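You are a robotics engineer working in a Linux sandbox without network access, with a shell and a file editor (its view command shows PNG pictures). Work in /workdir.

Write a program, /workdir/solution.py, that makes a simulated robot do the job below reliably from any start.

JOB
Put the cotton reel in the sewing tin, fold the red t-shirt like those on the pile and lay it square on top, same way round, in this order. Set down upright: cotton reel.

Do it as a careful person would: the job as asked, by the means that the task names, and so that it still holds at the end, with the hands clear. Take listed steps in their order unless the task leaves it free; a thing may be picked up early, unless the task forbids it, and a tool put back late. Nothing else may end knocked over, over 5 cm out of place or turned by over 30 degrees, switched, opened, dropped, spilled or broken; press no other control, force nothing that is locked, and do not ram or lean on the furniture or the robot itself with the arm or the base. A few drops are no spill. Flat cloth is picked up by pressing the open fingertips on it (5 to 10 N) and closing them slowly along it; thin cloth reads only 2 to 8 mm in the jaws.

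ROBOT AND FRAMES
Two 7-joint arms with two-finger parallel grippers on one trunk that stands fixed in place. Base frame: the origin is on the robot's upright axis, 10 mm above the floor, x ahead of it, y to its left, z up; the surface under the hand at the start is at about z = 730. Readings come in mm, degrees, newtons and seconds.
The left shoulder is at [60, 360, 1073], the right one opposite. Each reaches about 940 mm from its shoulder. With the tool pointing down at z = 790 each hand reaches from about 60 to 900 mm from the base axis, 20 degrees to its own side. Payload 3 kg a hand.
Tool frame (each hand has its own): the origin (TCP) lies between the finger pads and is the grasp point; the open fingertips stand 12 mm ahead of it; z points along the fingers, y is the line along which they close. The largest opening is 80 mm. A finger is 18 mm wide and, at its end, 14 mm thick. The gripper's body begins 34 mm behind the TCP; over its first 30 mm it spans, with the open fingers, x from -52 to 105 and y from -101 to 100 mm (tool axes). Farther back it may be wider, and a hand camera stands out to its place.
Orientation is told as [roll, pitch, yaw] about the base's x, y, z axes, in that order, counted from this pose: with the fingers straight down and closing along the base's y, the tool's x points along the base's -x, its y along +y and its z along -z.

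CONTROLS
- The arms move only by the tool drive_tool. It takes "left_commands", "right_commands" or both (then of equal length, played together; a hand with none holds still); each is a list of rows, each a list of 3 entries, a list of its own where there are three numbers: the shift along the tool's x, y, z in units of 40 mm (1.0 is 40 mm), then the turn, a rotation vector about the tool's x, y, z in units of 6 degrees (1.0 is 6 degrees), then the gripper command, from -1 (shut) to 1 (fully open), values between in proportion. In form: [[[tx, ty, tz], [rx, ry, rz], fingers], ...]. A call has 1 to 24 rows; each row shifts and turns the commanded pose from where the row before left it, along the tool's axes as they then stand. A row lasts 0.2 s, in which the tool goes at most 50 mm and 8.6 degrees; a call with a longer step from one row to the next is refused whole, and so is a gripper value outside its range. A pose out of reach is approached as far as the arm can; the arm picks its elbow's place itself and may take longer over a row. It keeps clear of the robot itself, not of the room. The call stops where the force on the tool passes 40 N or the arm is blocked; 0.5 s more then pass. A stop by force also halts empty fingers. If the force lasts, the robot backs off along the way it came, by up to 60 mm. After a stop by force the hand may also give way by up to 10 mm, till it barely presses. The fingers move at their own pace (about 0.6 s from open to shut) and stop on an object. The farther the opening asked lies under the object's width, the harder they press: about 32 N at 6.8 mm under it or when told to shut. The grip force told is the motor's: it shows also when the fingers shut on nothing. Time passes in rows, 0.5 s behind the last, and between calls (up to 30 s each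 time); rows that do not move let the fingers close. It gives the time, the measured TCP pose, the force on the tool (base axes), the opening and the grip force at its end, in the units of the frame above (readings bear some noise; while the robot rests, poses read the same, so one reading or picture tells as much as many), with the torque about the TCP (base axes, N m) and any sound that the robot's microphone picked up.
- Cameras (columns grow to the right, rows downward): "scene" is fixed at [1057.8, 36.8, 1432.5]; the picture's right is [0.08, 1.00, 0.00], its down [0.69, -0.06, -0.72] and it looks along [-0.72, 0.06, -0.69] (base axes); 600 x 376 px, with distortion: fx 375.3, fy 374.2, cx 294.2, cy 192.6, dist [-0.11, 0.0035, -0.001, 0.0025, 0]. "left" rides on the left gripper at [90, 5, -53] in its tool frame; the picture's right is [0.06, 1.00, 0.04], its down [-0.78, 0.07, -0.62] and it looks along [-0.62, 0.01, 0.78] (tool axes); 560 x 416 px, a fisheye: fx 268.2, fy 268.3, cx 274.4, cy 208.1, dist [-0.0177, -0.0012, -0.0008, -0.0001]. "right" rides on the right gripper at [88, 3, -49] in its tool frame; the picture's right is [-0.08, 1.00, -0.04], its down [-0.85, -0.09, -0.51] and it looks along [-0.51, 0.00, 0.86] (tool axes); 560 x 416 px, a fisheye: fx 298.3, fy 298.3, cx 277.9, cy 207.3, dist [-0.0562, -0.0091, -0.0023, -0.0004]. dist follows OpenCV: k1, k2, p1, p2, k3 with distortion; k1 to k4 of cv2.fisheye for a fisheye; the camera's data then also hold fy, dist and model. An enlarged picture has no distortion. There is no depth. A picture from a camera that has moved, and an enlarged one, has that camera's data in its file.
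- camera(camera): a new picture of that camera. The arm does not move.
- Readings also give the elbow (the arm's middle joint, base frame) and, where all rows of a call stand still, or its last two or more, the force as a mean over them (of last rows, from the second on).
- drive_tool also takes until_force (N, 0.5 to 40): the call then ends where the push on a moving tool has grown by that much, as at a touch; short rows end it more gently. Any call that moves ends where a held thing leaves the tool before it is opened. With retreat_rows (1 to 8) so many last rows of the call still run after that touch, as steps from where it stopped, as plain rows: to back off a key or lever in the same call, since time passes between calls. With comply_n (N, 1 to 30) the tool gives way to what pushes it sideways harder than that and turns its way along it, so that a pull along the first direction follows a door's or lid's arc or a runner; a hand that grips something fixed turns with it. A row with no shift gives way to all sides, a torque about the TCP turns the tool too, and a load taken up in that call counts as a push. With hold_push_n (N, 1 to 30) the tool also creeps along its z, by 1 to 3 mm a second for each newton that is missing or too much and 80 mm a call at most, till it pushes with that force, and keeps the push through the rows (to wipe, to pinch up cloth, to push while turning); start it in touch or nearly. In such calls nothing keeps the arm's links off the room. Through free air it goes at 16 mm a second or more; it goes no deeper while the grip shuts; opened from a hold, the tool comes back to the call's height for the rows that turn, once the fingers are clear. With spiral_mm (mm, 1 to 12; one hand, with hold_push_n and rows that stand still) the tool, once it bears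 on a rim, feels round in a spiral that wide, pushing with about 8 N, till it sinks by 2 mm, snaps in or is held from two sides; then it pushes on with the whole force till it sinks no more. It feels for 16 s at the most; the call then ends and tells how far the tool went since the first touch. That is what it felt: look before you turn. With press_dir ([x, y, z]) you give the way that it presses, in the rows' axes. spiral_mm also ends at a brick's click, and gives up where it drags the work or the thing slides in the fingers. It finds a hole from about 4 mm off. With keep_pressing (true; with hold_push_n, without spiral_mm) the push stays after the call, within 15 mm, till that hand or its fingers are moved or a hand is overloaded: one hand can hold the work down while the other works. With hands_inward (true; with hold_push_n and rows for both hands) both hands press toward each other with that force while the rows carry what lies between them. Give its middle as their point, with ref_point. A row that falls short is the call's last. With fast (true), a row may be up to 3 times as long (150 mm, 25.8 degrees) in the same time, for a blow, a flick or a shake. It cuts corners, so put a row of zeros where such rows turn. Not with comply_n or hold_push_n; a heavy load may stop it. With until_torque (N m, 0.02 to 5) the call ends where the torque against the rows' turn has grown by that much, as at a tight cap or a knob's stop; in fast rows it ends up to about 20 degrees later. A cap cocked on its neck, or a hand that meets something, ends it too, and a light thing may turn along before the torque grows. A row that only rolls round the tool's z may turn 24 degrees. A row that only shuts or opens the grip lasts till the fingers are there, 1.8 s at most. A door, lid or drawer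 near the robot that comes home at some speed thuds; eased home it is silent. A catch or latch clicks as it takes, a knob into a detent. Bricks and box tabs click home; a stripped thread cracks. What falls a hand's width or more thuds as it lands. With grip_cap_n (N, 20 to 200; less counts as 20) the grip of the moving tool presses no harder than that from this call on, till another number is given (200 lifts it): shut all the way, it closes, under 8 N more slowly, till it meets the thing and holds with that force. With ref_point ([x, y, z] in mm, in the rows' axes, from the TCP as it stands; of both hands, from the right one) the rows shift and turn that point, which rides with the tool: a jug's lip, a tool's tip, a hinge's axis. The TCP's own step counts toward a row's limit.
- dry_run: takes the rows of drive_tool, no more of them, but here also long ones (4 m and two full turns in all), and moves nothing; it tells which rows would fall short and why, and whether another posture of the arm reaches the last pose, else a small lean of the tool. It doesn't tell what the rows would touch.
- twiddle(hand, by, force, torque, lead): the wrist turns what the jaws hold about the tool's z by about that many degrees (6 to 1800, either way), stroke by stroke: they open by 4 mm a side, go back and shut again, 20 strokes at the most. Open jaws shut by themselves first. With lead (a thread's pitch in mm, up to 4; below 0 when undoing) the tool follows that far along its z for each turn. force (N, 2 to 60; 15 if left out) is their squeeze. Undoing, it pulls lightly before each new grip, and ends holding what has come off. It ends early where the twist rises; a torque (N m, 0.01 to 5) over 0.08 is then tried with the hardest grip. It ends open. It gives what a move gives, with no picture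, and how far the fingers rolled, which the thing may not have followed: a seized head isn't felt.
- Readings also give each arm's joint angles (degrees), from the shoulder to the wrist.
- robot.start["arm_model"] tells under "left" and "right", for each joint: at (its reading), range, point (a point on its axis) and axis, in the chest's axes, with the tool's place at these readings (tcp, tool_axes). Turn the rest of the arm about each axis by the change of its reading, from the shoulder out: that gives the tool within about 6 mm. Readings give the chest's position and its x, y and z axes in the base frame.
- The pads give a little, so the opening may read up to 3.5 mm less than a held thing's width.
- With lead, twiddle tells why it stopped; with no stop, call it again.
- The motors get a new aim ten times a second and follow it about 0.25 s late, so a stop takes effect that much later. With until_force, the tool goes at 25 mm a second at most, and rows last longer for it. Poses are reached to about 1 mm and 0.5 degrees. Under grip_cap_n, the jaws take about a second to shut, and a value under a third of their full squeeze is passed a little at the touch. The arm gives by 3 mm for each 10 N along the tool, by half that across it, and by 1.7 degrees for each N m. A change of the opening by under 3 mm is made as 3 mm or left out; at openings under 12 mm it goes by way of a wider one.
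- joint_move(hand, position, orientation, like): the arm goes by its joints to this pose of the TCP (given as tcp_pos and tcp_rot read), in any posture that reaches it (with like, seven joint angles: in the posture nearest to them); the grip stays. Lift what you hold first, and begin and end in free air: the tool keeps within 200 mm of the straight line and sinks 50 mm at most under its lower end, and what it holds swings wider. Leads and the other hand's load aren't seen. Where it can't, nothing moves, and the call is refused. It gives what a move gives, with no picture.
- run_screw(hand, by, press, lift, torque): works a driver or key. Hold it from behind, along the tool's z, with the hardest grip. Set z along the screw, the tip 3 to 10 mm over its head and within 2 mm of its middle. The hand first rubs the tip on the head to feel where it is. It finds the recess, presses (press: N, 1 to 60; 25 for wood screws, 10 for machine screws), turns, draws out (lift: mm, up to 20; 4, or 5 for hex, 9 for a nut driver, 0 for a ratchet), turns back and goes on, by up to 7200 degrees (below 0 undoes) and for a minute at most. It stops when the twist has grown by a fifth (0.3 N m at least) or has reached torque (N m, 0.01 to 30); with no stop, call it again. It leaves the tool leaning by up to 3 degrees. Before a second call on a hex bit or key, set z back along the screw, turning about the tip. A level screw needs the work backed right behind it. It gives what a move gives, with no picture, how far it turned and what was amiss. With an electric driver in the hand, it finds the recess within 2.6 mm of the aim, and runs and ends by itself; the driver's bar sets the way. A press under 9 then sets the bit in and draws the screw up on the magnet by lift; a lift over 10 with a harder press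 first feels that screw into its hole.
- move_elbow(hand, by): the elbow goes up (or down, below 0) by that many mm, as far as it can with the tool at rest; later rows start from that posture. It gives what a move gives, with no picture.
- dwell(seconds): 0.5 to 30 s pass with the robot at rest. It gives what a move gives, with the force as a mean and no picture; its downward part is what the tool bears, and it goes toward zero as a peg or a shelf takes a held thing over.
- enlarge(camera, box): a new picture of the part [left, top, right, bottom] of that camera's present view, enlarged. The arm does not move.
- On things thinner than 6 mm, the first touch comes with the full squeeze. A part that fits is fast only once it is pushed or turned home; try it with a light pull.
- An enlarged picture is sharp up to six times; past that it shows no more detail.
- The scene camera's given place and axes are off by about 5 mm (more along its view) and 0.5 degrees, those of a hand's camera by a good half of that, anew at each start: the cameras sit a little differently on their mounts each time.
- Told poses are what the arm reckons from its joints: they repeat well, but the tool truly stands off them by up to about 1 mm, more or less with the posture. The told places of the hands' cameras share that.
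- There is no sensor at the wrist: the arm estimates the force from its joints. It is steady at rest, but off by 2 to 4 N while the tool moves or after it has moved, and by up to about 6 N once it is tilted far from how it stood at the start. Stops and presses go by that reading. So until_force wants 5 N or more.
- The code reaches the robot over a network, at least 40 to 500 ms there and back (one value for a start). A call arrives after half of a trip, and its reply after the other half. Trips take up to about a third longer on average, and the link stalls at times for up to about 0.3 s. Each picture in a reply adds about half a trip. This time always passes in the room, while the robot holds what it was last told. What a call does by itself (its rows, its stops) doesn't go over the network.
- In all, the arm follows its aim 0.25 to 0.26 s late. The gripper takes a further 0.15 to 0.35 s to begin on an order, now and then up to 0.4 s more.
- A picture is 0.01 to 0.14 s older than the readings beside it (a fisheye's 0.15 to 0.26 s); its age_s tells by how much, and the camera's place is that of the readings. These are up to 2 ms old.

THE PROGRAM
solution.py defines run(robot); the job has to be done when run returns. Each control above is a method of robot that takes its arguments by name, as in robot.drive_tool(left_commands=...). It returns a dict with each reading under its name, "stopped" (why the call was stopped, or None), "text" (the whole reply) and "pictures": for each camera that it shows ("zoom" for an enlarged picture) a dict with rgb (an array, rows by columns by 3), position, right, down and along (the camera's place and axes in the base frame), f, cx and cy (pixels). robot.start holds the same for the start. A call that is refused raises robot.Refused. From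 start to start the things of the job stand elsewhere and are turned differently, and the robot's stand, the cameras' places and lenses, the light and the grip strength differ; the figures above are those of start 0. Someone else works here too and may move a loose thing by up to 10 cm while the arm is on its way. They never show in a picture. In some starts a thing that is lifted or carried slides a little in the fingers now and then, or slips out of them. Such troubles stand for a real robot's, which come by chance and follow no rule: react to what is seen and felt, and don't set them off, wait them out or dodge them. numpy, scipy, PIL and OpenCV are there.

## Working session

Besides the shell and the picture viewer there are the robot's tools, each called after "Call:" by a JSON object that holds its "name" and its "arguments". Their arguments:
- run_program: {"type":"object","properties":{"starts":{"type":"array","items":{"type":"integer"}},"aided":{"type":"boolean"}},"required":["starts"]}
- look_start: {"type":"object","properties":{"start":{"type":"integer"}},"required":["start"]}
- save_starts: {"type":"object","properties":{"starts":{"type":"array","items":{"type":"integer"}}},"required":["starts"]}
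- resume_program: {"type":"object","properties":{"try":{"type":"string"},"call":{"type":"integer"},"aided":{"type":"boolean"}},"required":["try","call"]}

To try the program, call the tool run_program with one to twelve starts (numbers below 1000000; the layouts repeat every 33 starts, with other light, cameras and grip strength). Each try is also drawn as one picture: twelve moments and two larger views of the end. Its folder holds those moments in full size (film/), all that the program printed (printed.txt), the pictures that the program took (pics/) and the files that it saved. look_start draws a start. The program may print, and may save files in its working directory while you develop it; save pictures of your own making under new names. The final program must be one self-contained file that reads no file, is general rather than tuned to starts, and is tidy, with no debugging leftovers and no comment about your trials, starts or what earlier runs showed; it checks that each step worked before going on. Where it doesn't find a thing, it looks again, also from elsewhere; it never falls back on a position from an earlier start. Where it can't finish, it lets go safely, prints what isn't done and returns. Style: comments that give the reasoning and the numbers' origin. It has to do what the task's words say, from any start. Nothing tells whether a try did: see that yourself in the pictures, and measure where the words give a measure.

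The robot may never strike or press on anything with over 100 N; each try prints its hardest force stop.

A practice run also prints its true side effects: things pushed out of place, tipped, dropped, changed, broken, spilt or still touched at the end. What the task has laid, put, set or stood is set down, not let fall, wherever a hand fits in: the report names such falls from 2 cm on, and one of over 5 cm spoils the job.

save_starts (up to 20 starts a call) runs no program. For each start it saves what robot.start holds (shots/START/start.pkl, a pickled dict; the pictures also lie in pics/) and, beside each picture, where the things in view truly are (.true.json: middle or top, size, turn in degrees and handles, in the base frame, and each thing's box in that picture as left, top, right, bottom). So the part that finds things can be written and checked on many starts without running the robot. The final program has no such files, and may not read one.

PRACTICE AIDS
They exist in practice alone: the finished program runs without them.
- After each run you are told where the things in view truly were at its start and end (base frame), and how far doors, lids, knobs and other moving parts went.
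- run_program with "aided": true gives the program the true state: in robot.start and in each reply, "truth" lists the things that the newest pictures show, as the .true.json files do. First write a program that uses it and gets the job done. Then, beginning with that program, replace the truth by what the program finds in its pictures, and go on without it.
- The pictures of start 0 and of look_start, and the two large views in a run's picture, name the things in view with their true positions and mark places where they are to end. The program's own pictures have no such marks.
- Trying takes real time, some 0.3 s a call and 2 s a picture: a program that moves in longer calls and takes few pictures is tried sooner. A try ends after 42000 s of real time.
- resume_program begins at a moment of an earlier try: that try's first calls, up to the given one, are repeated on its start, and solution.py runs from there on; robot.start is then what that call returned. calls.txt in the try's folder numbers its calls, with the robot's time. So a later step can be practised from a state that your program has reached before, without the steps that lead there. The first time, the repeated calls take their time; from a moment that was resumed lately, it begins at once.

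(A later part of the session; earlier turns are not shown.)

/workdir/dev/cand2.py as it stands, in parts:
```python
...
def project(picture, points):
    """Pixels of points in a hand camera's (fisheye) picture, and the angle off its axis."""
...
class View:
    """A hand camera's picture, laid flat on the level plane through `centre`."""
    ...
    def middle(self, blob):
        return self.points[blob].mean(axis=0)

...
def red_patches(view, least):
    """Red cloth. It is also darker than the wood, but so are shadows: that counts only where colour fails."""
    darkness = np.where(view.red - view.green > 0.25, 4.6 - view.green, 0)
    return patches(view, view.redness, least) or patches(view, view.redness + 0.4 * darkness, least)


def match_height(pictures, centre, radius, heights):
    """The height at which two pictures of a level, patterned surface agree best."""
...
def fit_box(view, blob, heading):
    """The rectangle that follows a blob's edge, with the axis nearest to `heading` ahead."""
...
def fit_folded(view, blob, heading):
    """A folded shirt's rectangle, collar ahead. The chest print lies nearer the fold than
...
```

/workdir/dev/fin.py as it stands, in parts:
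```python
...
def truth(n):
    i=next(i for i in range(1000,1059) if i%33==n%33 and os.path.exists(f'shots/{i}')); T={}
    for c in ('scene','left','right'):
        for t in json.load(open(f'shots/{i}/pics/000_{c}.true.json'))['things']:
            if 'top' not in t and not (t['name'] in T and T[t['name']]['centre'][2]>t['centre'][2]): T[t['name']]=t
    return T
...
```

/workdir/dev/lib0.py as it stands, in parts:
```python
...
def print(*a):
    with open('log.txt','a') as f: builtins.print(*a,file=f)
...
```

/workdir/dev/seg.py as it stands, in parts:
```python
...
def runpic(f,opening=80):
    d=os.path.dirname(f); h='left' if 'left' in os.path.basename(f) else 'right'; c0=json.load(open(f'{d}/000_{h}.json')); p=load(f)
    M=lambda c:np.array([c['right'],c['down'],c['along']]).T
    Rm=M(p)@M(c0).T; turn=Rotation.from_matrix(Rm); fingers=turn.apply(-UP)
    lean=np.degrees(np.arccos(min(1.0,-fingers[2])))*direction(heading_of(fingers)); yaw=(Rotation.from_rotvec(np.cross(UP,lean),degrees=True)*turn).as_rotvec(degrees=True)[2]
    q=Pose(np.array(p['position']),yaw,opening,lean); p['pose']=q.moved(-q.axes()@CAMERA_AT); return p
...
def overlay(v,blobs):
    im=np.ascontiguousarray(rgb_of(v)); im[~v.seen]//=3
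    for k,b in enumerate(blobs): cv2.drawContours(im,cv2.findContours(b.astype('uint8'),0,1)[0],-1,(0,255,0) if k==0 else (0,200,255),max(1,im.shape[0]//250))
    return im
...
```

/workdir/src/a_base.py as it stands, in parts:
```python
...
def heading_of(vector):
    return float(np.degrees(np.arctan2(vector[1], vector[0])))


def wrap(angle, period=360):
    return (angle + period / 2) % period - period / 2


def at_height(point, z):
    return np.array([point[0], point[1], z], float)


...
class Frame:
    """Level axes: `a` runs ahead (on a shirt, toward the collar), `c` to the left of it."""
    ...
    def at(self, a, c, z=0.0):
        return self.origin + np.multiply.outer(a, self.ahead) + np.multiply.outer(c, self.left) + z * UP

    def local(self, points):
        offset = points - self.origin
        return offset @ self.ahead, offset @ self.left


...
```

```bash
cd /workdir && sed -n 295,516p src/c_job.py
```

```text
                return None, False
            lines.append((view.eye, flange.middle - view.eye))
            top = flange.middle
        (first, first_ray), (second, second_ray) = lines
        share = np.linalg.lstsq(np.stack([first_ray, -second_ray], axis=1), second - first, rcond=None)[0]
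        crossing = second + share[1] * second_ray
        agree = np.linalg.norm(first + share[0] * first_ray - crossing) < 5 and abs(crossing[2] - top[2]) < 15
        return crossing if agree else None, hole_contrast(view.picture, top, np.eye(3)[:2], 5) > HOLE_CONTRAST / 2

    def take_reel(self, pose):
        if self.in_tin(pose.point):
            pose = pose.moved(4 * UP).but(opening=48)   # clear of the tin's floor and wall
        self.travel("right", pose.moved(45 * UP))
        if self.hands.go("right", within_reach("right", pose), step=4, until_force=10):
            raise Trouble("something is in the fingers' way")
        self.hands.grip(["right"], 0)
        if self.hands.width("right") < REEL_RADIUS:
            raise Trouble("the fingers missed the reel")
        return self.hands.pose["right"]

    def lower_reel(self, pose):
        self.hands.go("right", pose.moved(15 * UP), step=20, carrying=True)
        self.hands.touch_down("right", 30, carrying=True)

    def carry_reel(self, grip):
        """Round the pile's corner and just over the tin's rim, with a last look in case the tin has been moved."""
        held = self.take_reel(grip)
        corner = at_height(self.pile.at(self.pile.length / 2 + 50, self.pile.width / 2 + 60), held.point[2] + 85)
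        self.hands.go("right", held.moved(self.lift_for(held) * UP), step=10, carrying=True)
        self.hands.go("right", within_reach("right", held.but(point=corner)), step=20, carrying=True)
        for _ in range(3):
            down = within_reach("right", held.but(point=at_height(self.tin.middle, held.point[2])))
            self.hands.go("right", down.moved(85 * UP), step=30, carrying=True)
            before, self.tin = self.tin, find_tin(self.glance("right", self.tin.middle, 220)) or self.tin
            if np.linalg.norm(self.tin.middle - before.middle) < 25:
                break
        down = down.but(point=at_height(self.tin.middle, held.point[2]))
        self.hands.go("right", down.moved(70 * UP), step=25, carrying=True)
        self.lower_reel(down)

    def lift_for(self, held):
        """Beside the pile the reel is carried low; elsewhere it has to clear the pile and the tin."""
        a, c = self.pile.local(held.point)
        return 30 if a < self.pile.length / 2 and c > self.pile.width / 2 else 80

    # -- standing up a reel that has fallen

    def free_spot(self):
        """Beside the pile, more than half the gripper's body away from it."""
        return Frame(at_height(self.pile.at(0, self.pile.width / 2 + 125), self.table), self.pile.heading)

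    def move_reel(self, grip, goal):
        held, goal = self.take_reel(grip), goal.but(opening=0)
        lift = self.lift_for(held) * UP
        self.hands.go("right", held.moved(lift), goal.moved(lift), step=15, carrying=True)
        self.lower_reel(goal)

    def tip_reel(self, grip):
        """A reel that stands on its head is brought to the free spot, and there laid on its side."""
        spot = self.free_spot()
        if np.hypot(*spot.local(grip.point)) > 25:
            self.move_reel(grip, grip.but(point=at_height(spot.origin, grip.point[2])))
        else:
            self.move_reel(Pose(grip.point, spot.heading, 70, (DIP - 88) * spot.ahead), astride(spot, DIP))

    def right_reel(self, reel):
        """A lying reel is brought to the free spot, turned till its top faces the robot,
        and raised by a quarter turn. Takes the next of these steps; True after the last."""
        spot = self.free_spot()
        askew = wrap(reel.heading - spot.heading, 180)
        reel = Frame(reel.origin, spot.heading + askew)
        if self.in_tin(reel.origin):
            self.move_reel(astride(Frame(reel.origin, spot.heading + askew % 180), 0), astride(spot, 0))
        elif abs(askew) > 45:
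            # It points at the pile, from which the hand leans away.
            self.move_reel(astride(Frame(reel.origin, spot.heading + askew % 180), -25), astride(spot, -25))
        elif abs(askew) > 20 or np.linalg.norm(reel.origin - spot.origin) > 25:
            # Held high, by its flanges' faces, it can be taken right next to the pile.
            self.move_reel(*(Pose(frame.at(0, 0, REEL_RADIUS + TIP + 3), frame.heading + 90, 68)
                             for frame in (reel, spot)))
        elif not self.top_is_near(reel):
            self.move_reel(astride(reel, 0), astride(Frame(spot.origin, spot.heading + 180), 0))
        else:
            self.move_reel(astride(Frame(reel.at(-12, 0), reel.heading), DIP),
                           Pose(spot.at(0, 0, REEL_HEIGHT - 12), spot.heading, lean=(DIP - 88) * spot.ahead))
            return True
        return False

    def top_is_near(self, reel):
        self.travel("right", Pose(reel.at(-15, 0, 55), reel.heading))
        face = reel.at(-REEL_HEIGHT / 2, 0, REEL_RADIUS)
        # It may have rolled a little. Shadows on the table round it give up to half the hole's contrast.
        return hole_contrast(self.hands.picture("right"), face, np.array([reel.left, UP]), 17) > 0.7 * HOLE_CONTRAST

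    # -- handling cloth

    def slide(self, pushing, shift, turn=0.0):
        """Cloth clings to the fingertips and to itself better than to the table, so all
        its layers follow fingertips that press on it."""
        pushing = {hand: within_reach(hand, within_reach(hand, pose.moved(shift)).moved(-shift))
                   for hand, pose in pushing.items()}
        for hand, pose in pushing.items():
            self.travel(hand, pose.moved(45 * UP))
        self.hands.move({hand: [pose.moved(10 * UP)] for hand, pose in pushing.items()}, step=20)
        self.hands.play({hand: [self.hands.pose[hand]] * 8 for hand in pushing}, hold_push_n=PRESS)
        ends = {hand: self.hands.pose[hand].moved(shift) for hand in pushing}
        self.hands.move({hand: [end, end.but(yaw=end.yaw + turn)] for hand, end in ends.items()},
                        step=15, hold_push_n=PRESS)
        self.hands.shift(pushing, 55 * UP)

    def slide_shirt(self, pushing, shift):
        self.slide(pushing, shift * (1 + 15 / np.linalg.norm(shift)))   # it stretches before it follows
        self.shirt = Frame(self.shirt.origin + shift, self.shirt.heading)

    def aim(self, hand, pinch):
        """A close look corrects a pinch by a few mm. Where it disagrees by more, the shirt has been moved,
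        or shaded wood passes for cloth from so near. Then a second look from above has the last word."""
        self.travel(hand, pinch.pose(hand).moved(45 * UP))
        view = self.glance(hand, pinch.corner + 4 * UP, 110)
        with suppress(Trouble):
            aimed = pinch.fitted(view.points[self.cloth(view)])
            if np.linalg.norm(aimed.corner - pinch.corner) < 25:
                return aimed
        if not self.repeating:
            raise Trouble("the t-shirt is not where it was seen")
        return pinch

    def pinch(self, pinches):
        """Takes hold, and tries again where a hand stays empty."""
        for _ in range(4):
            aimed = {hand: self.aim(hand, pinch) for hand, pinch in pinches.items()}
            self.close_on(aimed)
            pinches = {hand: replace(pinch, bite=pinch.bite + 4, inset=1.2 * pinch.inset)
                       for hand, pinch in aimed.items() if not self.hands.holds(hand)}
            if not pinches:
                self.hands.mark()
                return
            self.hands.grip(pinches, 35)
        raise Trouble("the cloth could not be pinched up")

    def close_on(self, pinches):
        """Presses the fingertips down and shuts them slowly. The hand goes inward by half of what
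        they shut, a row later since the fingers lag, so that the inner finger stays in its place."""
        poses = poses_of(pinches)
        self.hands.move({hand: [pose.moved(30 * UP), pose.moved(5 * UP)] for hand, pose in poses.items()}, step=20)
        rows = int(max(pose.opening for pose in poses.values()) / 5.5)
        paths = {}
        for hand, pinch in pinches.items():
            pose = self.hands.pose[hand]
            # Orders under 3 mm are left out, so the last 12 are shut in one.
            openings = [pose.opening] * 5 + list(np.linspace(pose.opening, 12, rows)) + [0] * 3
            paths[hand] = [pose.moved(pinch.out * (max(before, 3) - pose.opening) / 2).but(opening=now)
                           for before, now in zip(openings, openings[1:])]
        self.hands.play(paths, hold_push_n=PRESS)
        # Shut while pressing, the fingers may stop short of their full squeeze. The pleat
        # stays between them while they are eased a little and shut anew.
        weak = [hand for hand in pinches if self.hands.squeeze(hand) < 14]
        self.hands.grip(weak, 7)
        self.hands.grip(weak, 0)

    def carry(self, routes, step=22):
        """Where the cloth leaves one hand, the other lays it back as it was."""
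        try:
            self.hands.move(routes, step=step, carrying=True)
        except Trouble:
            self.hands.retrace()
            raise

    def between_hands(self, heading):
        middle = np.mean([pose.point for pose in self.hands.pose.values()], axis=0)
        return Frame(at_height(middle, self.table), heading)

    def abreast(self, frame, stations, wider=0):
        """Routes of the hands side by side through stations (a, z, lean ahead), as far apart as
        they are now, or `wider` to tauten the edge between them."""
        half = np.linalg.norm(self.hands.pose["left"].point - self.hands.pose["right"].point) / 2 + wider / 2
        return {hand: [within_reach(hand, Pose(frame.at(a, side * half, z), frame.heading - 90 * side, 0,
                                               lean * frame.ahead - SPLAY * side * frame.left), frame.ahead)
                       for a, z, lean in stations] for hand, side in SIDE.items()}

    def let_go(self, onward):
        """Opens, then goes on a little, so that the trailing fingers brush the edge flat."""
        self.hands.grip(SIDE, 40)
        self.hands.shift(SIDE, 25 * onward + 4 * UP, 30 * onward + 40 * UP, step=20)

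    def set_down(self):
        """Lowers whatever the hands hold till it is borne, lets go and lifts them off."""
        holding = {hand: pose for hand, pose in self.hands.pose.items() if self.hands.holds(hand)}
        self.hands.move({hand: [pose.but(point=at_height(pose.point, self.table + TIP + 10))]
                         for hand, pose in holding.items()}, step=5, until_force=6)
        self.hands.grip(SIDE, 50)
        self.hands.shift([hand for hand in SIDE if self.hands.pose[hand].point[2] < self.table + 140], 55 * UP)

    def persist(self, step, *arguments):
        """Each step begins with a look, so one that goes wrong can be begun anew."""
        self.repeating = False
        for _ in range(3):
            try:
                return step(*arguments)
            except Trouble:
                self.set_down()
                self.repeating = True
        return step(*arguments)

    # -- the sides

    def see_shirt(self, open_sides):
        """Finds the shirt anew by its middle and the sides that still lie open; returns its points."""
        middle = self.shirt.at(250, 45 * sum(open_sides))
        view, blob = self.survey(middle, 540)
        outline = shirt_outline(self.scale)
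        outline = outline[np.isin(np.sign(outline[:, 1]), open_sides) | (np.abs(outline[:, 1]) < 70)]
        guesses = self.shirt, Frame(self.shirt.origin + at_height(view.middle(blob) - middle, 0), self.shirt.heading)
        frame, _, share = max((fit_outline(view, blob, outline, guess) for guess in guesses), key=lambda fit: fit[2])
        if share < 0.4:
            raise Trouble("the t-shirt has lost its shape")
        self.shirt = frame
        return view.points[blob]

    def both_ends(self, toward):
        """Where to press on a shirt with folded sides. Cloth can be pulled but not pushed, so the
        left hand is near the side that leads; the right one has to stay off the pile."""
```

```bash
cd /workdir && cat src/b_vision.py; cat dev/mk2.sh; cat dev/m_all.py; cat dev/fin.py; cat dev/hang.py
```

```text
# ---------------------------------------------------------------- vision

REEL_HEIGHT = 48    # usual for a reel, and about that of the tin; the true one is triangulated
REEL_RADIUS = 16    # of its flanges
HOLE_CONTRAST = 0.28    # the hole in its top is at least a quarter darker than the flange

# Left half of the outline of the spread shirt (a, c), measured in pictures from above:
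# hem, armpit, the sleeve's two corners, shoulder line, neck. Its scale is fitted.
HEM_CORNER, ARMPIT, CUFF_LOW, CUFF_TOP = (0, 181), (292, 183), (279, 219), (383, 277)
NECK = 484
HALF_SHIRT = np.array([(0, 0), HEM_CORNER, ARMPIT, CUFF_LOW, CUFF_TOP, (443, 175), (484, 68), (496, 57),
                       (NECK, 20), (NECK, 0)], float)


def project(picture, points):
    """Pixels of points in a hand camera's (fisheye) picture, and the angle off its axis."""
    offset = points - np.asarray(picture["position"])
    x, y, z = (offset @ np.asarray(picture[axis]) for axis in ("right", "down", "along"))
    off_axis = np.hypot(x, y) + 1e-9
    angle = np.arctan2(off_axis, z)
    gain = angle * np.polyval([*picture["dist"][::-1], 1], angle ** 2) / off_axis
    return picture["cx"] + picture["f"] * gain * x, picture["cy"] + picture["fy"] * gain * y, angle


class View:
    """A hand camera's picture, laid flat on the level plane through `centre`."""

    def __init__(self, picture, centre, radius, cell=2.0):
        self.picture, self.cell = picture, cell
        self.eye = np.asarray(picture["position"], float)
        steps = np.arange(-radius, radius, cell)
        self.points = Frame(centre, 0).at(*np.meshgrid(steps, steps, indexing="ij"))
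        column, row, angle = project(picture, self.points)
        rgb = cv2.GaussianBlur(np.asarray(picture["rgb"], np.float32), (0, 0), 0.7)
        rgb = cv2.remap(rgb, column.astype(np.float32), row.astype(np.float32), cv2.INTER_LINEAR)
        self.seen = (rgb.max(axis=2) > 14) & (angle < 1.15) & ~self._behind_fingers()
        # Ratios of the channels hardly change with shade; the 4 calms the grain in the dark.
        self.red, self.green, self.blue = np.log(rgb + 4).transpose(2, 0, 1)
        self.warmth = self.red - self.blue
        # Wood also has more red than green, but unlike the cloth it is yellowish too.
        self.redness = self.red - self.green - (self.green - self.blue) / 2

    def _behind_fingers(self):
        pose = self.picture["pose"]
        eye, rays = (self.eye - pose.point) @ pose.axes(), (self.points - self.eye) @ pose.axes()
        reach = (eye[0] - 10) / np.maximum(-rays[..., 0], 1e-6)     # to the fingers' near faces
        across = np.abs(eye[1] + reach * rays[..., 1]) - pose.opening / 2
        depth = eye[2] + reach * rays[..., 2]
        return (depth < -28) | ((depth < TIP + 3) & (across > -8) & (across < 50) & (reach < 1))

    def blobs(self, mask, least, most=np.inf):
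        """Connected parts of a mask, holes filled, with areas (mm2) in a range; largest first."""
        mask = cv2.morphologyEx((mask & self.seen).astype(np.uint8), cv2.MORPH_OPEN, np.ones((3, 3), np.uint8))
        outlines, _ = cv2.findContours(mask, cv2.RETR_EXTERNAL, cv2.CHAIN_APPROX_SIMPLE)
        return [cv2.fillPoly(np.zeros_like(mask), [outline], 1) > 0
                for outline in sorted(outlines, key=cv2.contourArea, reverse=True)
                if least <= cv2.contourArea(outline) * self.cell ** 2 <= most]

    def area(self, blob):
        return blob.sum() * self.cell ** 2

    def middle(self, blob):
        return self.points[blob].mean(axis=0)

    def distance(self, blob):
        """Signed distance to a blob's edge, negative inside."""
        outside, inside = (cv2.distanceTransform(part.astype(np.uint8), cv2.DIST_L2, 5) for part in (~blob, blob))
        return np.where(blob, 0.5 - inside, outside - 0.5) * self.cell

    def around(self, blob, near, far):
        distance = self.distance(blob)
        return (distance > near) & (distance < far) & self.seen

    def cells(self, points):
        return (points - self.points[0, 0])[..., :2] / self.cell

    def sample(self, image, points):
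        return ndimage.map_coordinates(image, self.cells(points).T, order=1, mode="nearest", output=float)

    def covered_by(self, points):
        """The cells that a convex body, given by points on it, hides from the camera."""
        rays = points - self.eye
        flat = self.eye + rays * (self.points[0, 0, 2] - self.eye[2]) / np.minimum(rays[:, 2:], -10)
        hull = cv2.convexHull(self.cells(flat)[:, ::-1].round().astype(np.int32))
        return cv2.fillConvexPoly(np.zeros(self.seen.shape, np.uint8), hull, 1) > 0


def patches(view, score, least):
    """Patches of at least that area whose score stands out from the wood's, largest first. Cameras
    and light differ, so the level starts a little under the highest score, and is then set between
    the cloth and the wood round it, nearer the wood as sheen pales the cloth."""
    warm = view.seen & (view.warmth > 0.2) & (view.red > 3.7)
    if warm.sum() < 500:
        return []
    low, high = np.percentile(score[warm], [15, 95])
    level = max(0.72 * high, (low + high) / 2)
    for far in (80, 60, 40):
        blobs = view.blobs(score > level, least / 3)
        ring = blobs and view.around(np.any(blobs, axis=0), 8, far) & warm
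        if not np.any(ring):
            return []
        cloth, wood = np.median(score[blobs[0]]), np.median(score[ring])
        level = wood + 0.42 * (cloth - wood)
    return view.blobs(score > level, least) if cloth - wood > 0.17 else []


def red_patches(view, least):
    """Red cloth. It is also darker than the wood, but so are shadows: that counts only where colour fails."""
    darkness = np.where(view.red - view.green > 0.25, 4.6 - view.green, 0)
    return patches(view, view.redness, least) or patches(view, view.redness + 0.4 * darkness, least)


def match_height(pictures, centre, radius, heights):
    """The height at which two pictures of a level, patterned surface agree best."""
    def agreement(z):
        first, second = (View(picture, at_height(centre, z), radius) for picture in pictures)
        both = first.seen & second.seen
        return np.corrcoef(first.green[both], second.green[both])[0, 1]

    return max(heights, key=agreement)


def shirt_outline(scale):
    return np.concatenate([along_polyline(HALF_SHIRT * (1, side), 10) for side in (1, -1)]) * scale


def fit_outline(view, blob, outline, guess, free_scale=False):
    """Lays an outline on a blob's edge, heedless of parts that are missing or turned over.
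    Returns its frame, its scale and the share of it that lies within 6 mm of the edge."""
    distance = view.distance(blob)

    def frame(values):
        return Frame(at_height(values, guess.origin[2]), values[2])

    def misses(values):
        return view.sample(distance, frame(values).at(*(outline * (values[3] if free_scale else 1)).T))

    values = [*guess.origin[:2], guess.heading, 1.0]
    for tolerance in (15, 3):
        values = least_squares(misses, values, loss="cauchy", f_scale=tolerance, x_scale=[1, 1, 0.2, 0.003],
                               bounds=([-np.inf] * 3 + [0.85], [np.inf] * 3 + [1.15]), max_nfev=25).x
    return frame(values), values[3], np.mean(np.abs(misses(values)) < 6)


def fit_box(view, blob, heading):
    """The rectangle that follows a blob's edge, with the axis nearest to `heading` ahead."""
    points = view.points[blob]
    edge = view.points[blob & ~ndimage.binary_erosion(blob)]
    angle = cv2.minAreaRect(edge[:, :2].astype(np.float32))[2]
    guess = Frame(points.mean(axis=0), heading + wrap(angle - heading, 90))

    def box(values):
        return Box(at_height(values, guess.origin[2]), *values[2:])

    def misses(values):
        a, c = box(values).local(edge)
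        return np.maximum(np.abs(a) - values[3] / 2, np.abs(c) - values[4] / 2) + view.cell / 2

    size = [np.std(side) * 12 ** 0.5 for side in guess.local(points)]
    return box(least_squares(misses, [*guess.origin[:2], guess.heading, *size], loss="soft_l1", f_scale=5).x)


def fit_folded(view, blob, heading):
    """A folded shirt's rectangle, collar ahead. The chest print lies nearer the fold than
    the collar; `heading` decides only where no print shows."""
    printed = (view.distance(blob) < -12) & (view.green > np.median(view.green[blob]) + 0.7) & view.seen
    if view.area(printed) > 300:
        offset = view.middle(blob) - view.middle(printed)
        if np.linalg.norm(offset) > 15:
            heading = heading_of(offset)
    return fit_box(view, blob, heading)


def find_edge(points, guess, out):
    """How far toward `out` from a guess the cloth ends, over a finger's width."""
    a, c = Frame(guess, heading_of(out)).local(points)
    band = a[(np.abs(c) < 10) & (np.abs(a) < 90)]
    if len(band) < 20:
        raise Trouble("the t-shirt's edge is not where it should be")
    return np.percentile(band, 99)


def find_corner(points, guess, out, aside):
    """Where the cloth's edges facing `out` and `aside` meet near a guess. They are
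    taken 24 from the corner, which may itself be round."""
    for first, second in [(out, aside), (aside, out)] * 3:
        guess = guess + first * find_edge(points, guess - 24 * second, first)
    return guess


@dataclass
class Disc:
    middle: np.ndarray
    diameter: float
    roundness: float
    blob: np.ndarray


def find_discs(view, mask, smallest, largest):
    """Round patches of a mask that stand on the table: what lies round them is coloured,
    unlike the grey floor and the white robot. Their hulls bridge glare and holes."""
    discs = []
    for part in view.blobs(mask, 0.25 * smallest ** 2, largest ** 2):
        centre, radius = cv2.minEnclosingCircle(view.points[part][:, :2].astype(np.float32))
        diameter = 2 * radius + view.cell / 2
        if not smallest < diameter < largest:
            continue
        blob = view.covered_by(view.points[part])
        roundness = view.area(blob) / (np.pi * diameter ** 2 / 4)
        ring = view.around(blob, 5, 25)
        if roundness > 0.7 and ring.any() and np.mean(np.abs(view.warmth[ring]) > 0.3) > 0.5:
            discs.append(Disc(at_height(centre, view.points[0, 0, 2]), diameter, roundness, blob))
    return discs


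def find_tin(view):
    """The tin is the one blue, round thing, a hand's span across. Glare pales its floor,
    so paler levels are tried too."""
    discs = [disc for level in (-0.3, -0.05, 0.2) for disc in find_discs(view, view.warmth < level, 85, 175)
             if np.percentile(view.warmth[disc.blob], 25) < -0.45]
    return max(discs, key=lambda disc: disc.roundness, default=None)


def find_flange(view):
    """The reel's cream top. Wood and cloth hold little blue, so it stands out most in that
    channel; several levels are tried, and the roundest, best set-off disc is taken."""
    def merit(disc):
        contrast = np.median(view.blue[disc.blob]) - np.percentile(view.blue[view.around(disc.blob, 5, 25)], 80)
        return min(contrast, 0.6) * disc.roundness

    pale = (view.red - view.green < 0.25) & (view.warmth > -0.25)
    discs = [disc for level in (4.5, 4.7, 4.9, 5.1) for disc in find_discs(view, pale & (view.blue > level), 23, 46)]
    return max((disc for disc in discs if merit(disc) > 0.25), key=merit, default=None)


def find_lying_reel(view):
    """A reel on its side: red thread between two thin, pale bars. Returns a frame along its axis."""
    spots = view.points[::2, ::2][((view.redness > 0.5) & ndimage.minimum_filter(view.seen, 40))[::2, ::2]]
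    if not len(spots):
        return None

    def bar(heading, a):
        offsets = Frame(np.zeros(3), heading).at(a, np.linspace(-12, 12, 4))
        return np.mean([view.sample(view.blue, spots + offset) for offset in offsets], axis=0)

    def best(heading, half):
        merits = np.minimum(*(bar(way, half) - np.maximum(bar(way, half + 16), bar(way, half - 12))
                              for way in (heading, heading + 180)))
        return merits.max(), Frame(spots[merits.argmax()], heading)

    merit, frame = max((best(heading, half) for heading in range(0, 180, 6) for half in (19, 21, 23, 25)),
                       key=lambda found: found[0])
    return frame if merit > 0.2 else None


def hole_contrast(picture, middle, axes, doubt):
    """The reel's top has a hole, 7 across, and its foot is plain. For the face that two axes span: by how
    much (log) a spot within `doubt` of its middle is darker than all of a ring round that spot."""
    brightness = np.log(cv2.GaussianBlur(np.asarray(picture["rgb"], np.float32).mean(axis=2), (0, 0), 1.5) + 4)
    spots = middle + np.mgrid[-doubt:doubt + 1, -doubt:doubt + 1].reshape(2, -1).T @ axes

    def sample(points):
        column, row, _ = project(picture, points)
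        return ndimage.map_coordinates(brightness, [row, column], order=1, mode="nearest")

    ring = [sample(spots + offset) for offset in circle(0, 5.5)[:, :2] @ axes]
    return np.max(np.min(ring, axis=0) - sample(spots))


cd /workdir; cat src/a_base.py src/b_vision.py src/c_job.py dev/starts.py dev/wrap.py "$@" > solution.py; python3 dev/lint.py solution.py; date
VARY={}
# python3 dev/fin.py NNN : end pictures against the true pile (green: top shirt 244x215, yellow: +15), with the tin beside
exec(open('/workdir/dev/seg.py').read().split("if __name__=='__main__':\n    T")[0])
import glob,sys
def truth(n):
    i=next(i for i in range(1000,1059) if i%33==n%33 and os.path.exists(f'shots/{i}')); T={}
    for c in ('scene','left','right'):
        for t in json.load(open(f'shots/{i}/pics/000_{c}.true.json'))['things']:
            if 'top' not in t and not (t['name'] in T and T[t['name']]['centre'][2]>t['centre'][2]): T[t['name']]=t
    return T
tiles=[]; print('start  size   far near left right (beyond the top shirt) turn  rise')
for d in sorted(glob.glob(f'runs/{sys.argv[1]}_*'),key=lambda d:int(d.split('start')[1])):
    n=int(d.split('start')[1]); T=truth(n); q=T['folded red t-shirt']; F=Frame(at_height(q['centre'],q['foot_top_z'][1]),q['yaw']+90)
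    P=[runpic(f) for f in sorted(glob.glob(d+'/pics/*_right.png'))[-3:]]
    z=match_height(P[1:],F.at(-15,0),80,F.origin[2]+np.arange(-10.,60)); v=View(P[2],F.at(0,0,10),200,1.0); b=red_patches(v,20000)
    if b:
        a,c=F.local(v.points[b[0]]); e=[np.percentile(x,99.8) for x in(a,-a,c,-c)]; B=fit_box(v,b[0],F.heading)
        print('%4d %4.0fx%.0f %4.0f %4.0f %4.0f %4.0f %6.1f %4.0f'%(n,e[0]+e[1],e[2]+e[3],e[0]-122,e[1]-122,e[2]-107.5,e[3]-107.5,B.heading-F.heading,z-F.origin[2]))
    def flat(p,F,L,W):
        a,c=np.meshgrid(np.arange(L/2,-L/2,-1.),np.arange(W/2,-W/2,-1.),indexing='ij'); u,w,_=project(p,F.at(a,c)); return cv2.remap(np.asarray(p['rgb']),u.astype('f'),w.astype('f'),cv2.INTER_CUBIC)
    im=flat(P[2],Frame(F.at(0,0,10),F.heading),310,280); g=200/np.percentile(im[...,0],90); im=np.clip(im*g,0,255).astype('uint8')
    cv2.rectangle(im,(33,33),(247,277),(0,255,0)); cv2.rectangle(im,(18,18),(262,292),(255,255,0)); cv2.putText(im,str(n),(2,13),0,.45,(255,255,255))
    t=T['sewing tin']; G=Frame(at_height(t['centre'],t['foot_top_z'][1]),0)
    side=np.concatenate([cv2.resize(flat(p,G,150,150),(100,100),interpolation=cv2.INTER_AREA) for p in P]+[np.zeros((10,100,3),'uint8')])
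    tiles.append(np.concatenate([im,side],1))
tiles+=[tiles[0]*0]*(-len(tiles)%4); Image.fromarray(np.concatenate([np.concatenate(tiles[i:i+4],1) for i in range(0,len(tiles),4)])).save('/tmp/a.png')
import re,glob,numpy as np,sys
exec(open('/workdir/dev/tab.py').read().split('rows=[]')[0])
R=[]
for r in sys.argv[1:]:
  for f in sorted(glob.glob(f'/workdir/runs/{r}_*/log.txt')):
    L=open(f).read().split('\n'); g=lambda k:[l for l in L if k in l][-1]
    try: o,n,q,t=parse(g('PACK')); ho,hn,hq,_=parse(g('HANG')); O,N,Q,T=parse(g(' END own'))
    except IndexError: continue
    sk=float(g('hanging_skew').split()[-1]) if any('hanging_skew' in l for l in L) else 0; ph=float(re.search(r' h(\S+)',[l for l in L if 'top_of_pile' in l][0]).group(1)); kh=float(re.search(r' h(\S+)',g(' see_packet')).group(1))
    add=0 if r!='035' else 9
    v=[ph,kh-ph,n[1],o[:2,1].mean(),sk,hn[1],ho[:2,1].mean(),hn[0],ho[:2,0].mean(),N[1]+add,O[:2,1].mean()+add,(Q[1,1][1]+Q[1,0][1])/2+add,Q[0,1][0]-Q[0,0][0]-add,abs(O[0,1]-O[1,1])]; R.append(v)
    print(f[14:17],f.split('start')[1][:-8],'ph %3d dk %3d|pack n %3d hem %3d|skew %4.1f hang n %3d hem %3d a %3d %3d|END n %3d hem %3d sh %3d sk %3d hemgap %3d|'%tuple(v),g('close_on').split('close_on')[1],L[0][2:].split()[0])
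print(np.corrcoef(np.array(R).T)[-5:-1].round(2))
```

```bash
cd /workdir && python3 dev/fin.py 050; ls runs/050_start218 runs/050_start218/pics runs/050_start218/film; tail -30 runs/050_start218/calls.txt | cut -c1-200
```

```text
start  size   far near left right (beyond the top shirt) turn  rise
 211  239x228   -4   -2    7    5    0.2   15
 212  246x224   -4    6   -0    9   -0.1   29
 213  250x226   -3    9    7    4    0.1   22
 214  232x217   -5   -7    5   -2   -0.0   14
 215  246x230   10   -7   11    3   -0.8   19
 216  263x244    4   15   19   10    2.4   29
 217  249x229    2    3   17   -3    5.7   19
 218  242x223    3   -5   24  -15    6.2   12
 219  246x219   -3    5   -8   12    0.7   22
 220  244x229   -4    4   10    4    0.3   20
 221  247x224    2    1    9   -1   -0.5   23
 243  241x224    4   -7   -6   15   -3.3   17
runs/050_start218:
calls.txt
film
film.png
pics
printed.txt
solution.py

runs/050_start218/film:
00_0s.png
01_26s.png
02_49s.png
03_71s.png
04_93s.png
05_118s.png
06_155s.png
07_199s.png
08_251s.png
09_320s.png
10_400s.png
11_485s.png

runs/050_start218/pics:
000_left.json
000_left.png
000_right.json
000_right.png
000_scene.json
000_scene.png
006_left.json
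006_left.png
024_left.json
024_left.png
031_right.json
031_right.png
036_right.json
036_right.png
041_right.json
041_right.png
046_right.json
046_right.png
050_right.json
050_right.png
053_right.json
053_right.png
057_right.json
057_right.png
067_right.json
067_right.png
079_right.json
079_right.png
083_right.json
083_right.png
092_left.json
092_left.png
105_left.json
105_left.png
109_right.json
109_right.png
116_left.json
116_left.png
131_left.json
131_left.png
135_left.json
135_left.png
150_left.json
150_left.png
153_right.json
153_right.png
160_left.json
160_left.png
176_left.json
176_left.png
180_left.json
180_left.png
193_left.json
193_left.png
196_left.json
196_left.png
204_left.json
204_left.png
207_left.json
207_left.png
210_right.json
210_right.png
217_left.json
217_left.png
226_left.json
226_left.png
232_right.json
232_right.png
237_right.json
237_right.png
240_right.json
240_right.png
247_left.json
247_left.png
259_left.json
259_left.png
271_left.json
271_left.png
275_left.json
275_left.png
278_right.json
278_right.png
283_left.json
283_left.png
285_right.json
285_right.png
298_right.json
298_right.png
303_right.json
303_right.png
306_right.json
306_right.png
237 428.4 s camera
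238 429.6 s drive_tool
239 433.2 s drive_tool
240 437.2 s drive_tool
241 438.2 s dwell
242 438.3 s camera
243 439.4 s dwell
244 439.5 s camera
245 445.1 s drive_tool
246 445.9 s drive_tool
247 450.1 s drive_tool
248 451.5 s drive_tool
249 452.8 s drive_tool
250 453.6 s drive_tool
251 458.6 s drive_tool
252 462.8 s joint_move
253 465.6 s drive_tool
254 467.0 s joint_move
255 468.1 s dwell
256 468.1 s camera
257 470.5 s drive_tool
258 473.3 s joint_move
259 474.4 s dwell
260 474.4 s camera
261 476.6 s drive_tool
262 477.7 s dwell
263 477.8 s camera
264 481.6 s drive_tool
265 483.6 s joint_move
266 484.7 s drive_tool
```

```bash
cd /workdir && cat dev/seg.py | head -40; cat runs/050_start218/pics/283_left.json; cat > dev/rep.py <<'E'
# python3 dev/rep.py NNN : replays the pile fit and hanging skew from a run's pictures
exec(open('/workdir/dev/seg.py').read().split("if __name__=='__main__':\n    T")[0])
exec(open('/workdir/dev/fin.py').read().split('tiles=[]')[0].split('\n',2)[2])
for d in sorted(glob.glob(f'runs/{sys.argv[1]}_*'),key=lambda d:int(d.split('start')[1])):
    n=int(d.split('start')[1]); T=truth(n); q=T['folded red t-shirt']; F=Frame(at_height(q['centre'],q['foot_top_z'][1]),q['yaw']+90)
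    fs=sorted(glob.glob(d+'/pics/*.png')); print(n, round(wrap(F.heading),1), [os.path.basename(f)[:-4] for f in fs[-15:]])
E
python3 dev/rep.py 050
```

```text
exec(open('/workdir/dev/col.py').read().split("if __name__")[0])
def pose_of(p):
    # approximate tool pose from the camera's axes, using the start picture of the same run (tool upright there)
    return None
def runpic(f,opening=80):
    d=os.path.dirname(f); h='left' if 'left' in os.path.basename(f) else 'right'; c0=json.load(open(f'{d}/000_{h}.json')); p=load(f)
    M=lambda c:np.array([c['right'],c['down'],c['along']]).T
    Rm=M(p)@M(c0).T; turn=Rotation.from_matrix(Rm); fingers=turn.apply(-UP)
    lean=np.degrees(np.arccos(min(1.0,-fingers[2])))*direction(heading_of(fingers)); yaw=(Rotation.from_rotvec(np.cross(UP,lean),degrees=True)*turn).as_rotvec(degrees=True)[2]
    q=Pose(np.array(p['position']),yaw,opening,lean); p['pose']=q.moved(-q.axes()@CAMERA_AT); return p
def rgb_of(v): return np.clip(np.exp(np.stack([v.red,v.green,v.blue],-1))-4,0,255).astype('uint8')
def overlay(v,blobs):
    im=np.ascontiguousarray(rgb_of(v)); im[~v.seen]//=3
    for k,b in enumerate(blobs): cv2.drawContours(im,cv2.findContours(b.astype('uint8'),0,1)[0],-1,(0,255,0) if k==0 else (0,200,255),max(1,im.shape[0]//250))
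    return im
if __name__=='__main__':
    T=[]
    for f,z in [('runs/041_start195/pics/006_left.png',735),('runs/035_start102/pics/105_left.png',752)]:
        p=runpic(f); v=View(p,at_height(p['position'],z),500,2.6)
        T+=[overlay(v,red_patches(v,15000)),cv2.applyColorMap(np.clip(v.redness*255,0,255).astype('uint8'),cv2.COLORMAP_JET)[...,::-1]]
    Image.fromarray(np.concatenate(T,1)).save('/tmp/a.png')
{"position": [399.8, 428.5, 1105.0], "right": [0.9827, 0.1854, -0.0099], "down": [0.1207, -0.5977, 0.7926], "along": [0.1411, -0.7801, -0.6096], "f": 275.8, "cx": 290.7, "cy": 220.5, "fy": 275.8, "dist": [-0.0342, -0.0109, -0.0039, -0.0], "model": "fisheye", "age_s": 0.204}211 8.0 ['203_left', '213_left', '218_right', '223_right', '226_right', '234_left', '246_left', '256_left', '260_left', '263_right', '268_left', '270_right', '282_right', '287_right', '291_right']
212 -11.0 ['205_left', '216_left', '221_right', '226_right', '230_right', '237_left', '249_left', '260_left', '264_left', '267_right', '275_left', '277_right', '289_right', '293_right', '297_right']
213 -12.0 ['193_left', '204_left', '210_right', '214_right', '217_right', '224_left', '236_left', '248_left', '251_left', '254_right', '262_left', '264_right', '275_right', '279_right', '282_right']
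214 10.0 ['207_left', '218_left', '223_right', '228_right', '232_right', '239_left', '251_left', '263_left', '267_left', '270_right', '275_left', '277_right', '289_right', '294_right', '298_right']
215 -10.0 ['185_left', '195_left', '202_right', '206_right', '211_right', '217_left', '228_left', '240_left', '244_left', '247_right', '252_left', '254_right', '264_right', '269_right', '273_right']
216 1.0 ['207_left', '218_left', '225_right', '229_right', '232_right', '240_left', '252_left', '264_left', '267_left', '270_right', '276_left', '278_right', '291_right', '295_right', '299_right']
217 -13.0 ['211_left', '221_left', '227_right', '231_right', '235_right', '242_left', '254_left', '266_left', '269_left', '272_right', '278_left', '280_right', '291_right', '295_right', '299_right']
218 6.0 ['217_left', '226_left', '232_right', '237_right', '240_right', '247_left', '259_left', '271_left', '275_left', '278_right', '283_left', '285_right', '298_right', '303_right', '306_right']
219 -13.0 ['204_left', '215_left', '222_right', '226_right', '229_right', '237_left', '249_left', '261_left', '264_left', '267_right', '275_left', '277_right', '288_right', '292_right', '295_right']
220 -5.0 ['205_left', '215_left', '221_right', '225_right', '229_right', '237_left', '249_left', '261_left', '264_left', '267_right', '272_left', '275_right', '286_right', '290_right', '294_right']
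221 -2.0 ['191_left', '201_left', '206_right', '211_right', '215_right', '222_left', '234_left', '246_left', '249_left', '252_right', '258_left', '260_right', '270_right', '274_right', '278_right']
243 -11.0 ['195_left', '205_left', '211_right', '215_right', '219_right', '226_left', '238_left', '250_left', '253_left', '256_right', '262_left', '264_right', '277_right', '281_right', '286_right']
```

```bash
cd /workdir && cat > dev/rep.py <<'E'
# python3 dev/rep.py NNN : replays the pile fit and hanging skew from a run's pictures
exec(open('/workdir/dev/seg.py').read().split("if __name__=='__main__':\n    T")[0])
exec(open('/workdir/dev/fin.py').read().split('tiles=[]')[0].split('\n',2)[2])
tiles=[]
for d in sorted(glob.glob(f'runs/{sys.argv[1]}_*'),key=lambda d:int(d.split('start')[1])):
    n=int(d.split('start')[1]); T=truth(n); q=T['folded red t-shirt']; F=Frame(at_height(q['centre'],q['foot_top_z'][1]),wrap(q['yaw']+90))
    fs=sorted(glob.glob(d+'/pics/*.png'))
    P=[runpic(f) for f in fs[-12:-10]]
    z=match_height(P,F.at(-15,0),80,F.origin[2]+np.arange(-30.,30)); v=View(P[1],at_height(F.origin,z-10),260,1.0); b=red_patches(v,25000)[0]; B=fit_folded(v,b,F.heading)
    L,R=runpic(fs[-5],3),runpic(fs[-4],3); l,r=L['pose'].point,R['pose'].point
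    held=Frame((l+r)/2,heading_of(l-r)-90); cs=[]; row=[cv2.resize(overlay(v,[b])[::-1,::-1],(220,220))]
    for p,side in((L,1),(R,-1)):
        w=View(p,at_height(held.at(0,100*side),p['pose'].point[2]-215),110,1.0); bl=red_patches(w,1500)
        cs.append(side*np.percentile(side*held.local(w.points[bl[0]])[1],99.5) if bl else np.nan); row.append(overlay(w,bl)[::-1,::-1])
    print(n,'pile dh %.1f off %.0f %.0f  size %.0fx%.0f| held-pile %.1f half %.0f corners %.0f %.0f skew %.1f'%(B.heading-F.heading,*F.local(B.origin),B.length,B.width,wrap(held.heading-F.heading),np.linalg.norm(l-r)/2,*cs,heading_of((215,np.mean(cs)))))
    if str(n) in sys.argv[2:]:
        row+=[cv2.resize(np.asarray(p['rgb']),(296,220)) for p in (L,R)]; tiles.append(np.concatenate(row,1))
if tiles: Image.fromarray(np.concatenate(tiles)).save('/tmp/a.png')
E
python3 dev/rep.py 047;python3 dev/fin.py 047; python3 dev/rep.py 050 213 216 217 218 243
```

```text
200 pile dh -1.0 off -3 -3  size 228x205| held-pile 2.3 half 87 corners 102 -105 skew -0.4
201 pile dh -1.3 off -5 -3  size 230x206| held-pile 1.1 half 93 corners 103 -106 skew -0.4
202 pile dh -1.3 off -3 -2  size 227x204| held-pile -0.3 half 93 corners 98 -111 skew -1.7
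203 pile dh -1.9 off -5 -5  size 230x206| held-pile 4.0 half 93 corners 108 -112 skew -0.5
start  size   far near left right (beyond the top shirt) turn  rise
 200  248x221   -5    9    2    5   -0.0   22
 201  257x229   -6   19    6    8   -0.8   27
 202  243x225   -6    5    8    2    1.0   20
 203  250x233   -7   13    2   15   -2.1   23
 204  236x213   -9    1    8  -10   -1.3   16
 205  240x227   -1   -3    7    5   -0.6   16
 206  246x230    3   -1   10    5    2.1   19
 207  247x211   -7   10    1   -5    1.9   24
 208  240x214   -7    3    6   -8    0.7   18
 209  249x238   -7   12   13   10    0.6   22
 210  246x224   -7    9    8    2    1.6   25
 228  237x228   -0   -7   17   -4   -2.0   13
211 pile dh -1.5 off -0 -5  size 228x205| held-pile 5.1 half 87 corners 114 -98 skew 2.2
212 pile dh -1.5 off -1 -6  size 229x205| held-pile 0.4 half 85 corners 110 -104 skew 0.8
213 pile dh -1.2 off 2 -3  size 228x205| held-pile 1.4 half 92 corners 114 -98 skew 2.2
214 pile dh -1.7 off -1 -0  size 228x205| held-pile 1.9 half 90 corners 90 -113 skew -3.0
215 pile dh -0.9 off 3 1  size 230x207| held-pile 4.4 half 90 corners 110 -108 skew 0.3
216 pile dh -1.0 off 1 -2  size 229x205| held-pile 5.7 half 82 corners 107 -117 skew -1.3
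217 pile dh -0.8 off 1 0  size 230x206| held-pile 5.2 half 91 corners 97 -106 skew -1.2
218 pile dh -1.4 off -0 2  size 229x205| held-pile 2.3 half 82 corners 96 -157 skew -8.1
219 pile dh -0.6 off 1 -5  size 230x206| held-pile 0.2 half 92 corners 95 -112 skew -2.3
220 pile dh -1.2 off 1 -4  size 229x206| held-pile -0.2 half 83 corners 106 -106 skew 0.0
221 pile dh -0.9 off 1 1  size 229x206| held-pile 5.0 half 86 corners 102 -105 skew -0.4
243 pile dh -1.1 off 2 -3  size 230x207| held-pile 4.4 half 87 corners 112 -99 skew 1.8Traceback (most recent call last):
  File "/workdir/dev/rep.py", line 9, in <module>
    z=match_height(P,F.at(-15,0),80,F.origin[2]+np.arange(-30.,30)); v=View(P[1],at_height(F.origin,z-10),260,1.0); b=red_patches(v,25000)[0]; B=fit_folded(v,b,F.heading)
                                                                                                                      ~~~~~~~~~~~~~~~~~~~~^^^
IndexError: list index out of range
```

View /tmp/a.png

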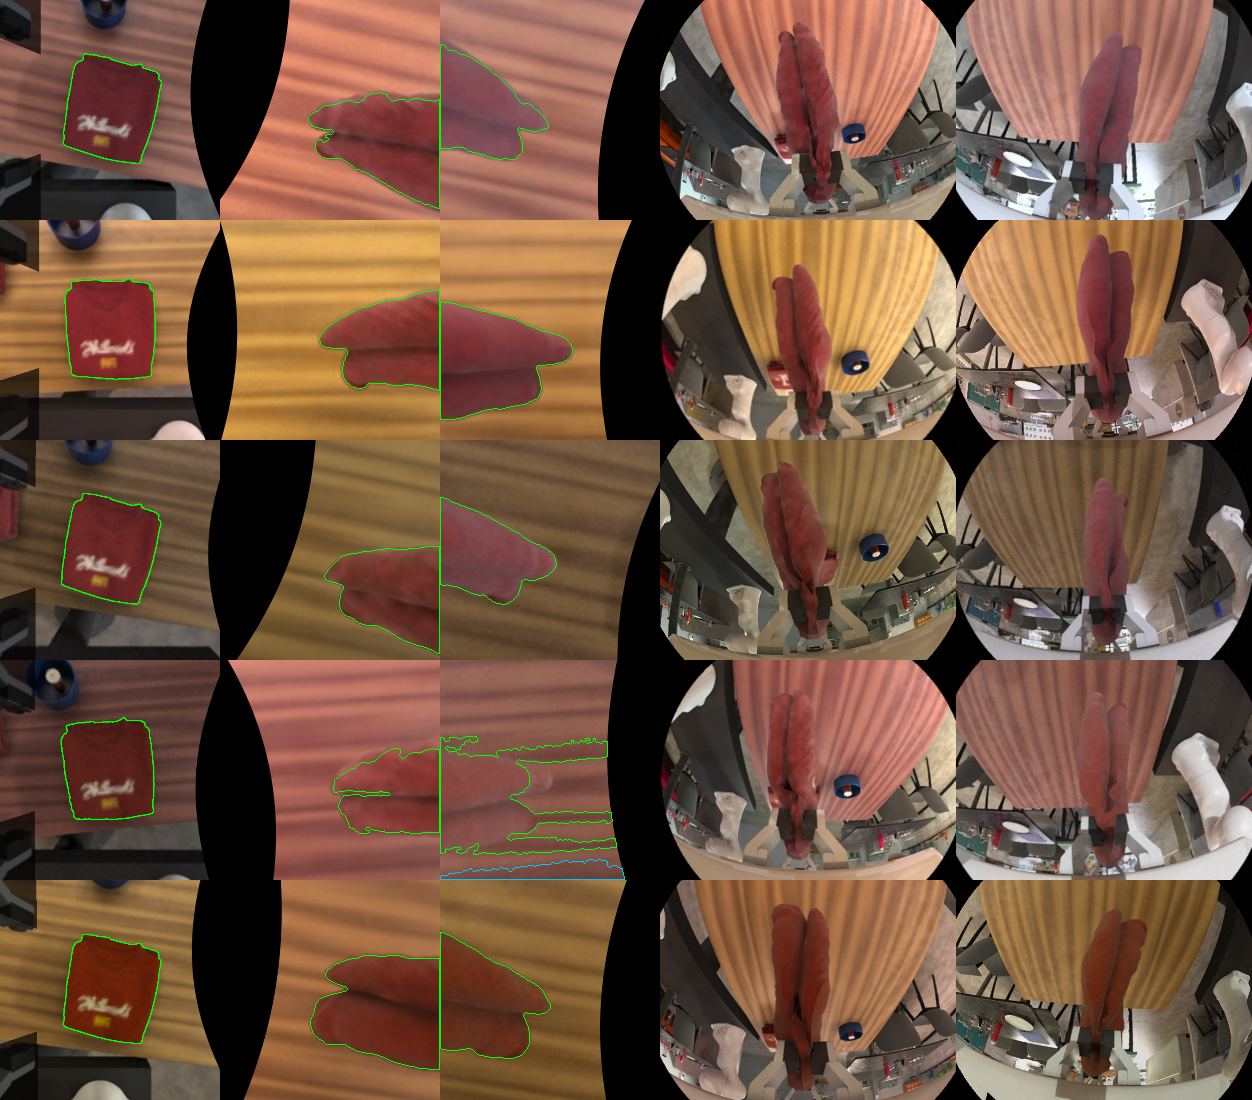

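```bash
cd /workdir && cat > dev/rep2.py <<'E'
# packet before the lift | end, enlarged
exec(open('/workdir/dev/seg.py').read().split("if __name__=='__main__':\n    T")[0])
exec(open('/workdir/dev/fin.py').read().split('tiles=[]')[0].split('\n',2)[2])
def flat(p,F,L,W,s=1.):
    a,c=np.meshgrid(np.arange(L/2,-L/2,-1/s),np.arange(W/2,-W/2,-1/s),indexing='ij'); u,w,_=project(p,F.at(a,c)); im=cv2.remap(np.asarray(p['rgb']),u.astype('f'),w.astype('f'),cv2.INTER_CUBIC)
    return np.clip(im*(215/np.percentile(im[...,0],90)),0,255).astype('uint8')
tiles=[]
for n in sys.argv[2:]:
    d=f'runs/{sys.argv[1]}_start{n}'; n=int(n); T=truth(n); q=T['folded red t-shirt']; F=Frame(at_height(q['centre'],q['foot_top_z'][1]),wrap(q['yaw']+90))
    fs=sorted(glob.glob(d+'/pics/*.png')); p=runpic(fs[-8]); tz=T['sewing tin']['foot_top_z'][0]
    v=View(p,at_height(p['position'],tz+4),200,1.3); b=red_patches(v,20000); b=min(b,key=lambda b:np.linalg.norm((v.middle(b)-p['position'])[:2])); B=fit_box(v,b,F.heading)
    print(n,'packet %.0fx%.0f heading-pile %.1f'%(B.length,B.width,B.heading-F.heading))
    e=flat(runpic(fs[-1]),Frame(F.at(0,0,10),F.heading),310,280,1.3); cv2.rectangle(e,(43,43),(321,360),(0,255,0))
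    tiles.append(np.concatenate([flat(p,B,310,280,1.3),e,flat(runpic(fs[-2]),Frame(F.at(0,0,10),F.heading),310,280,1.3)]))
Image.fromarray(np.concatenate(tiles,1)).save('/tmp/a.png')
E
python3 dev/rep2.py 050 217 218 243 220
```

```text
217 packet 238x222 heading-pile 1.8
218 packet 234x214 heading-pile 0.3
243 packet 242x207 heading-pile 0.9
220 packet 235x209 heading-pile -0.2
```

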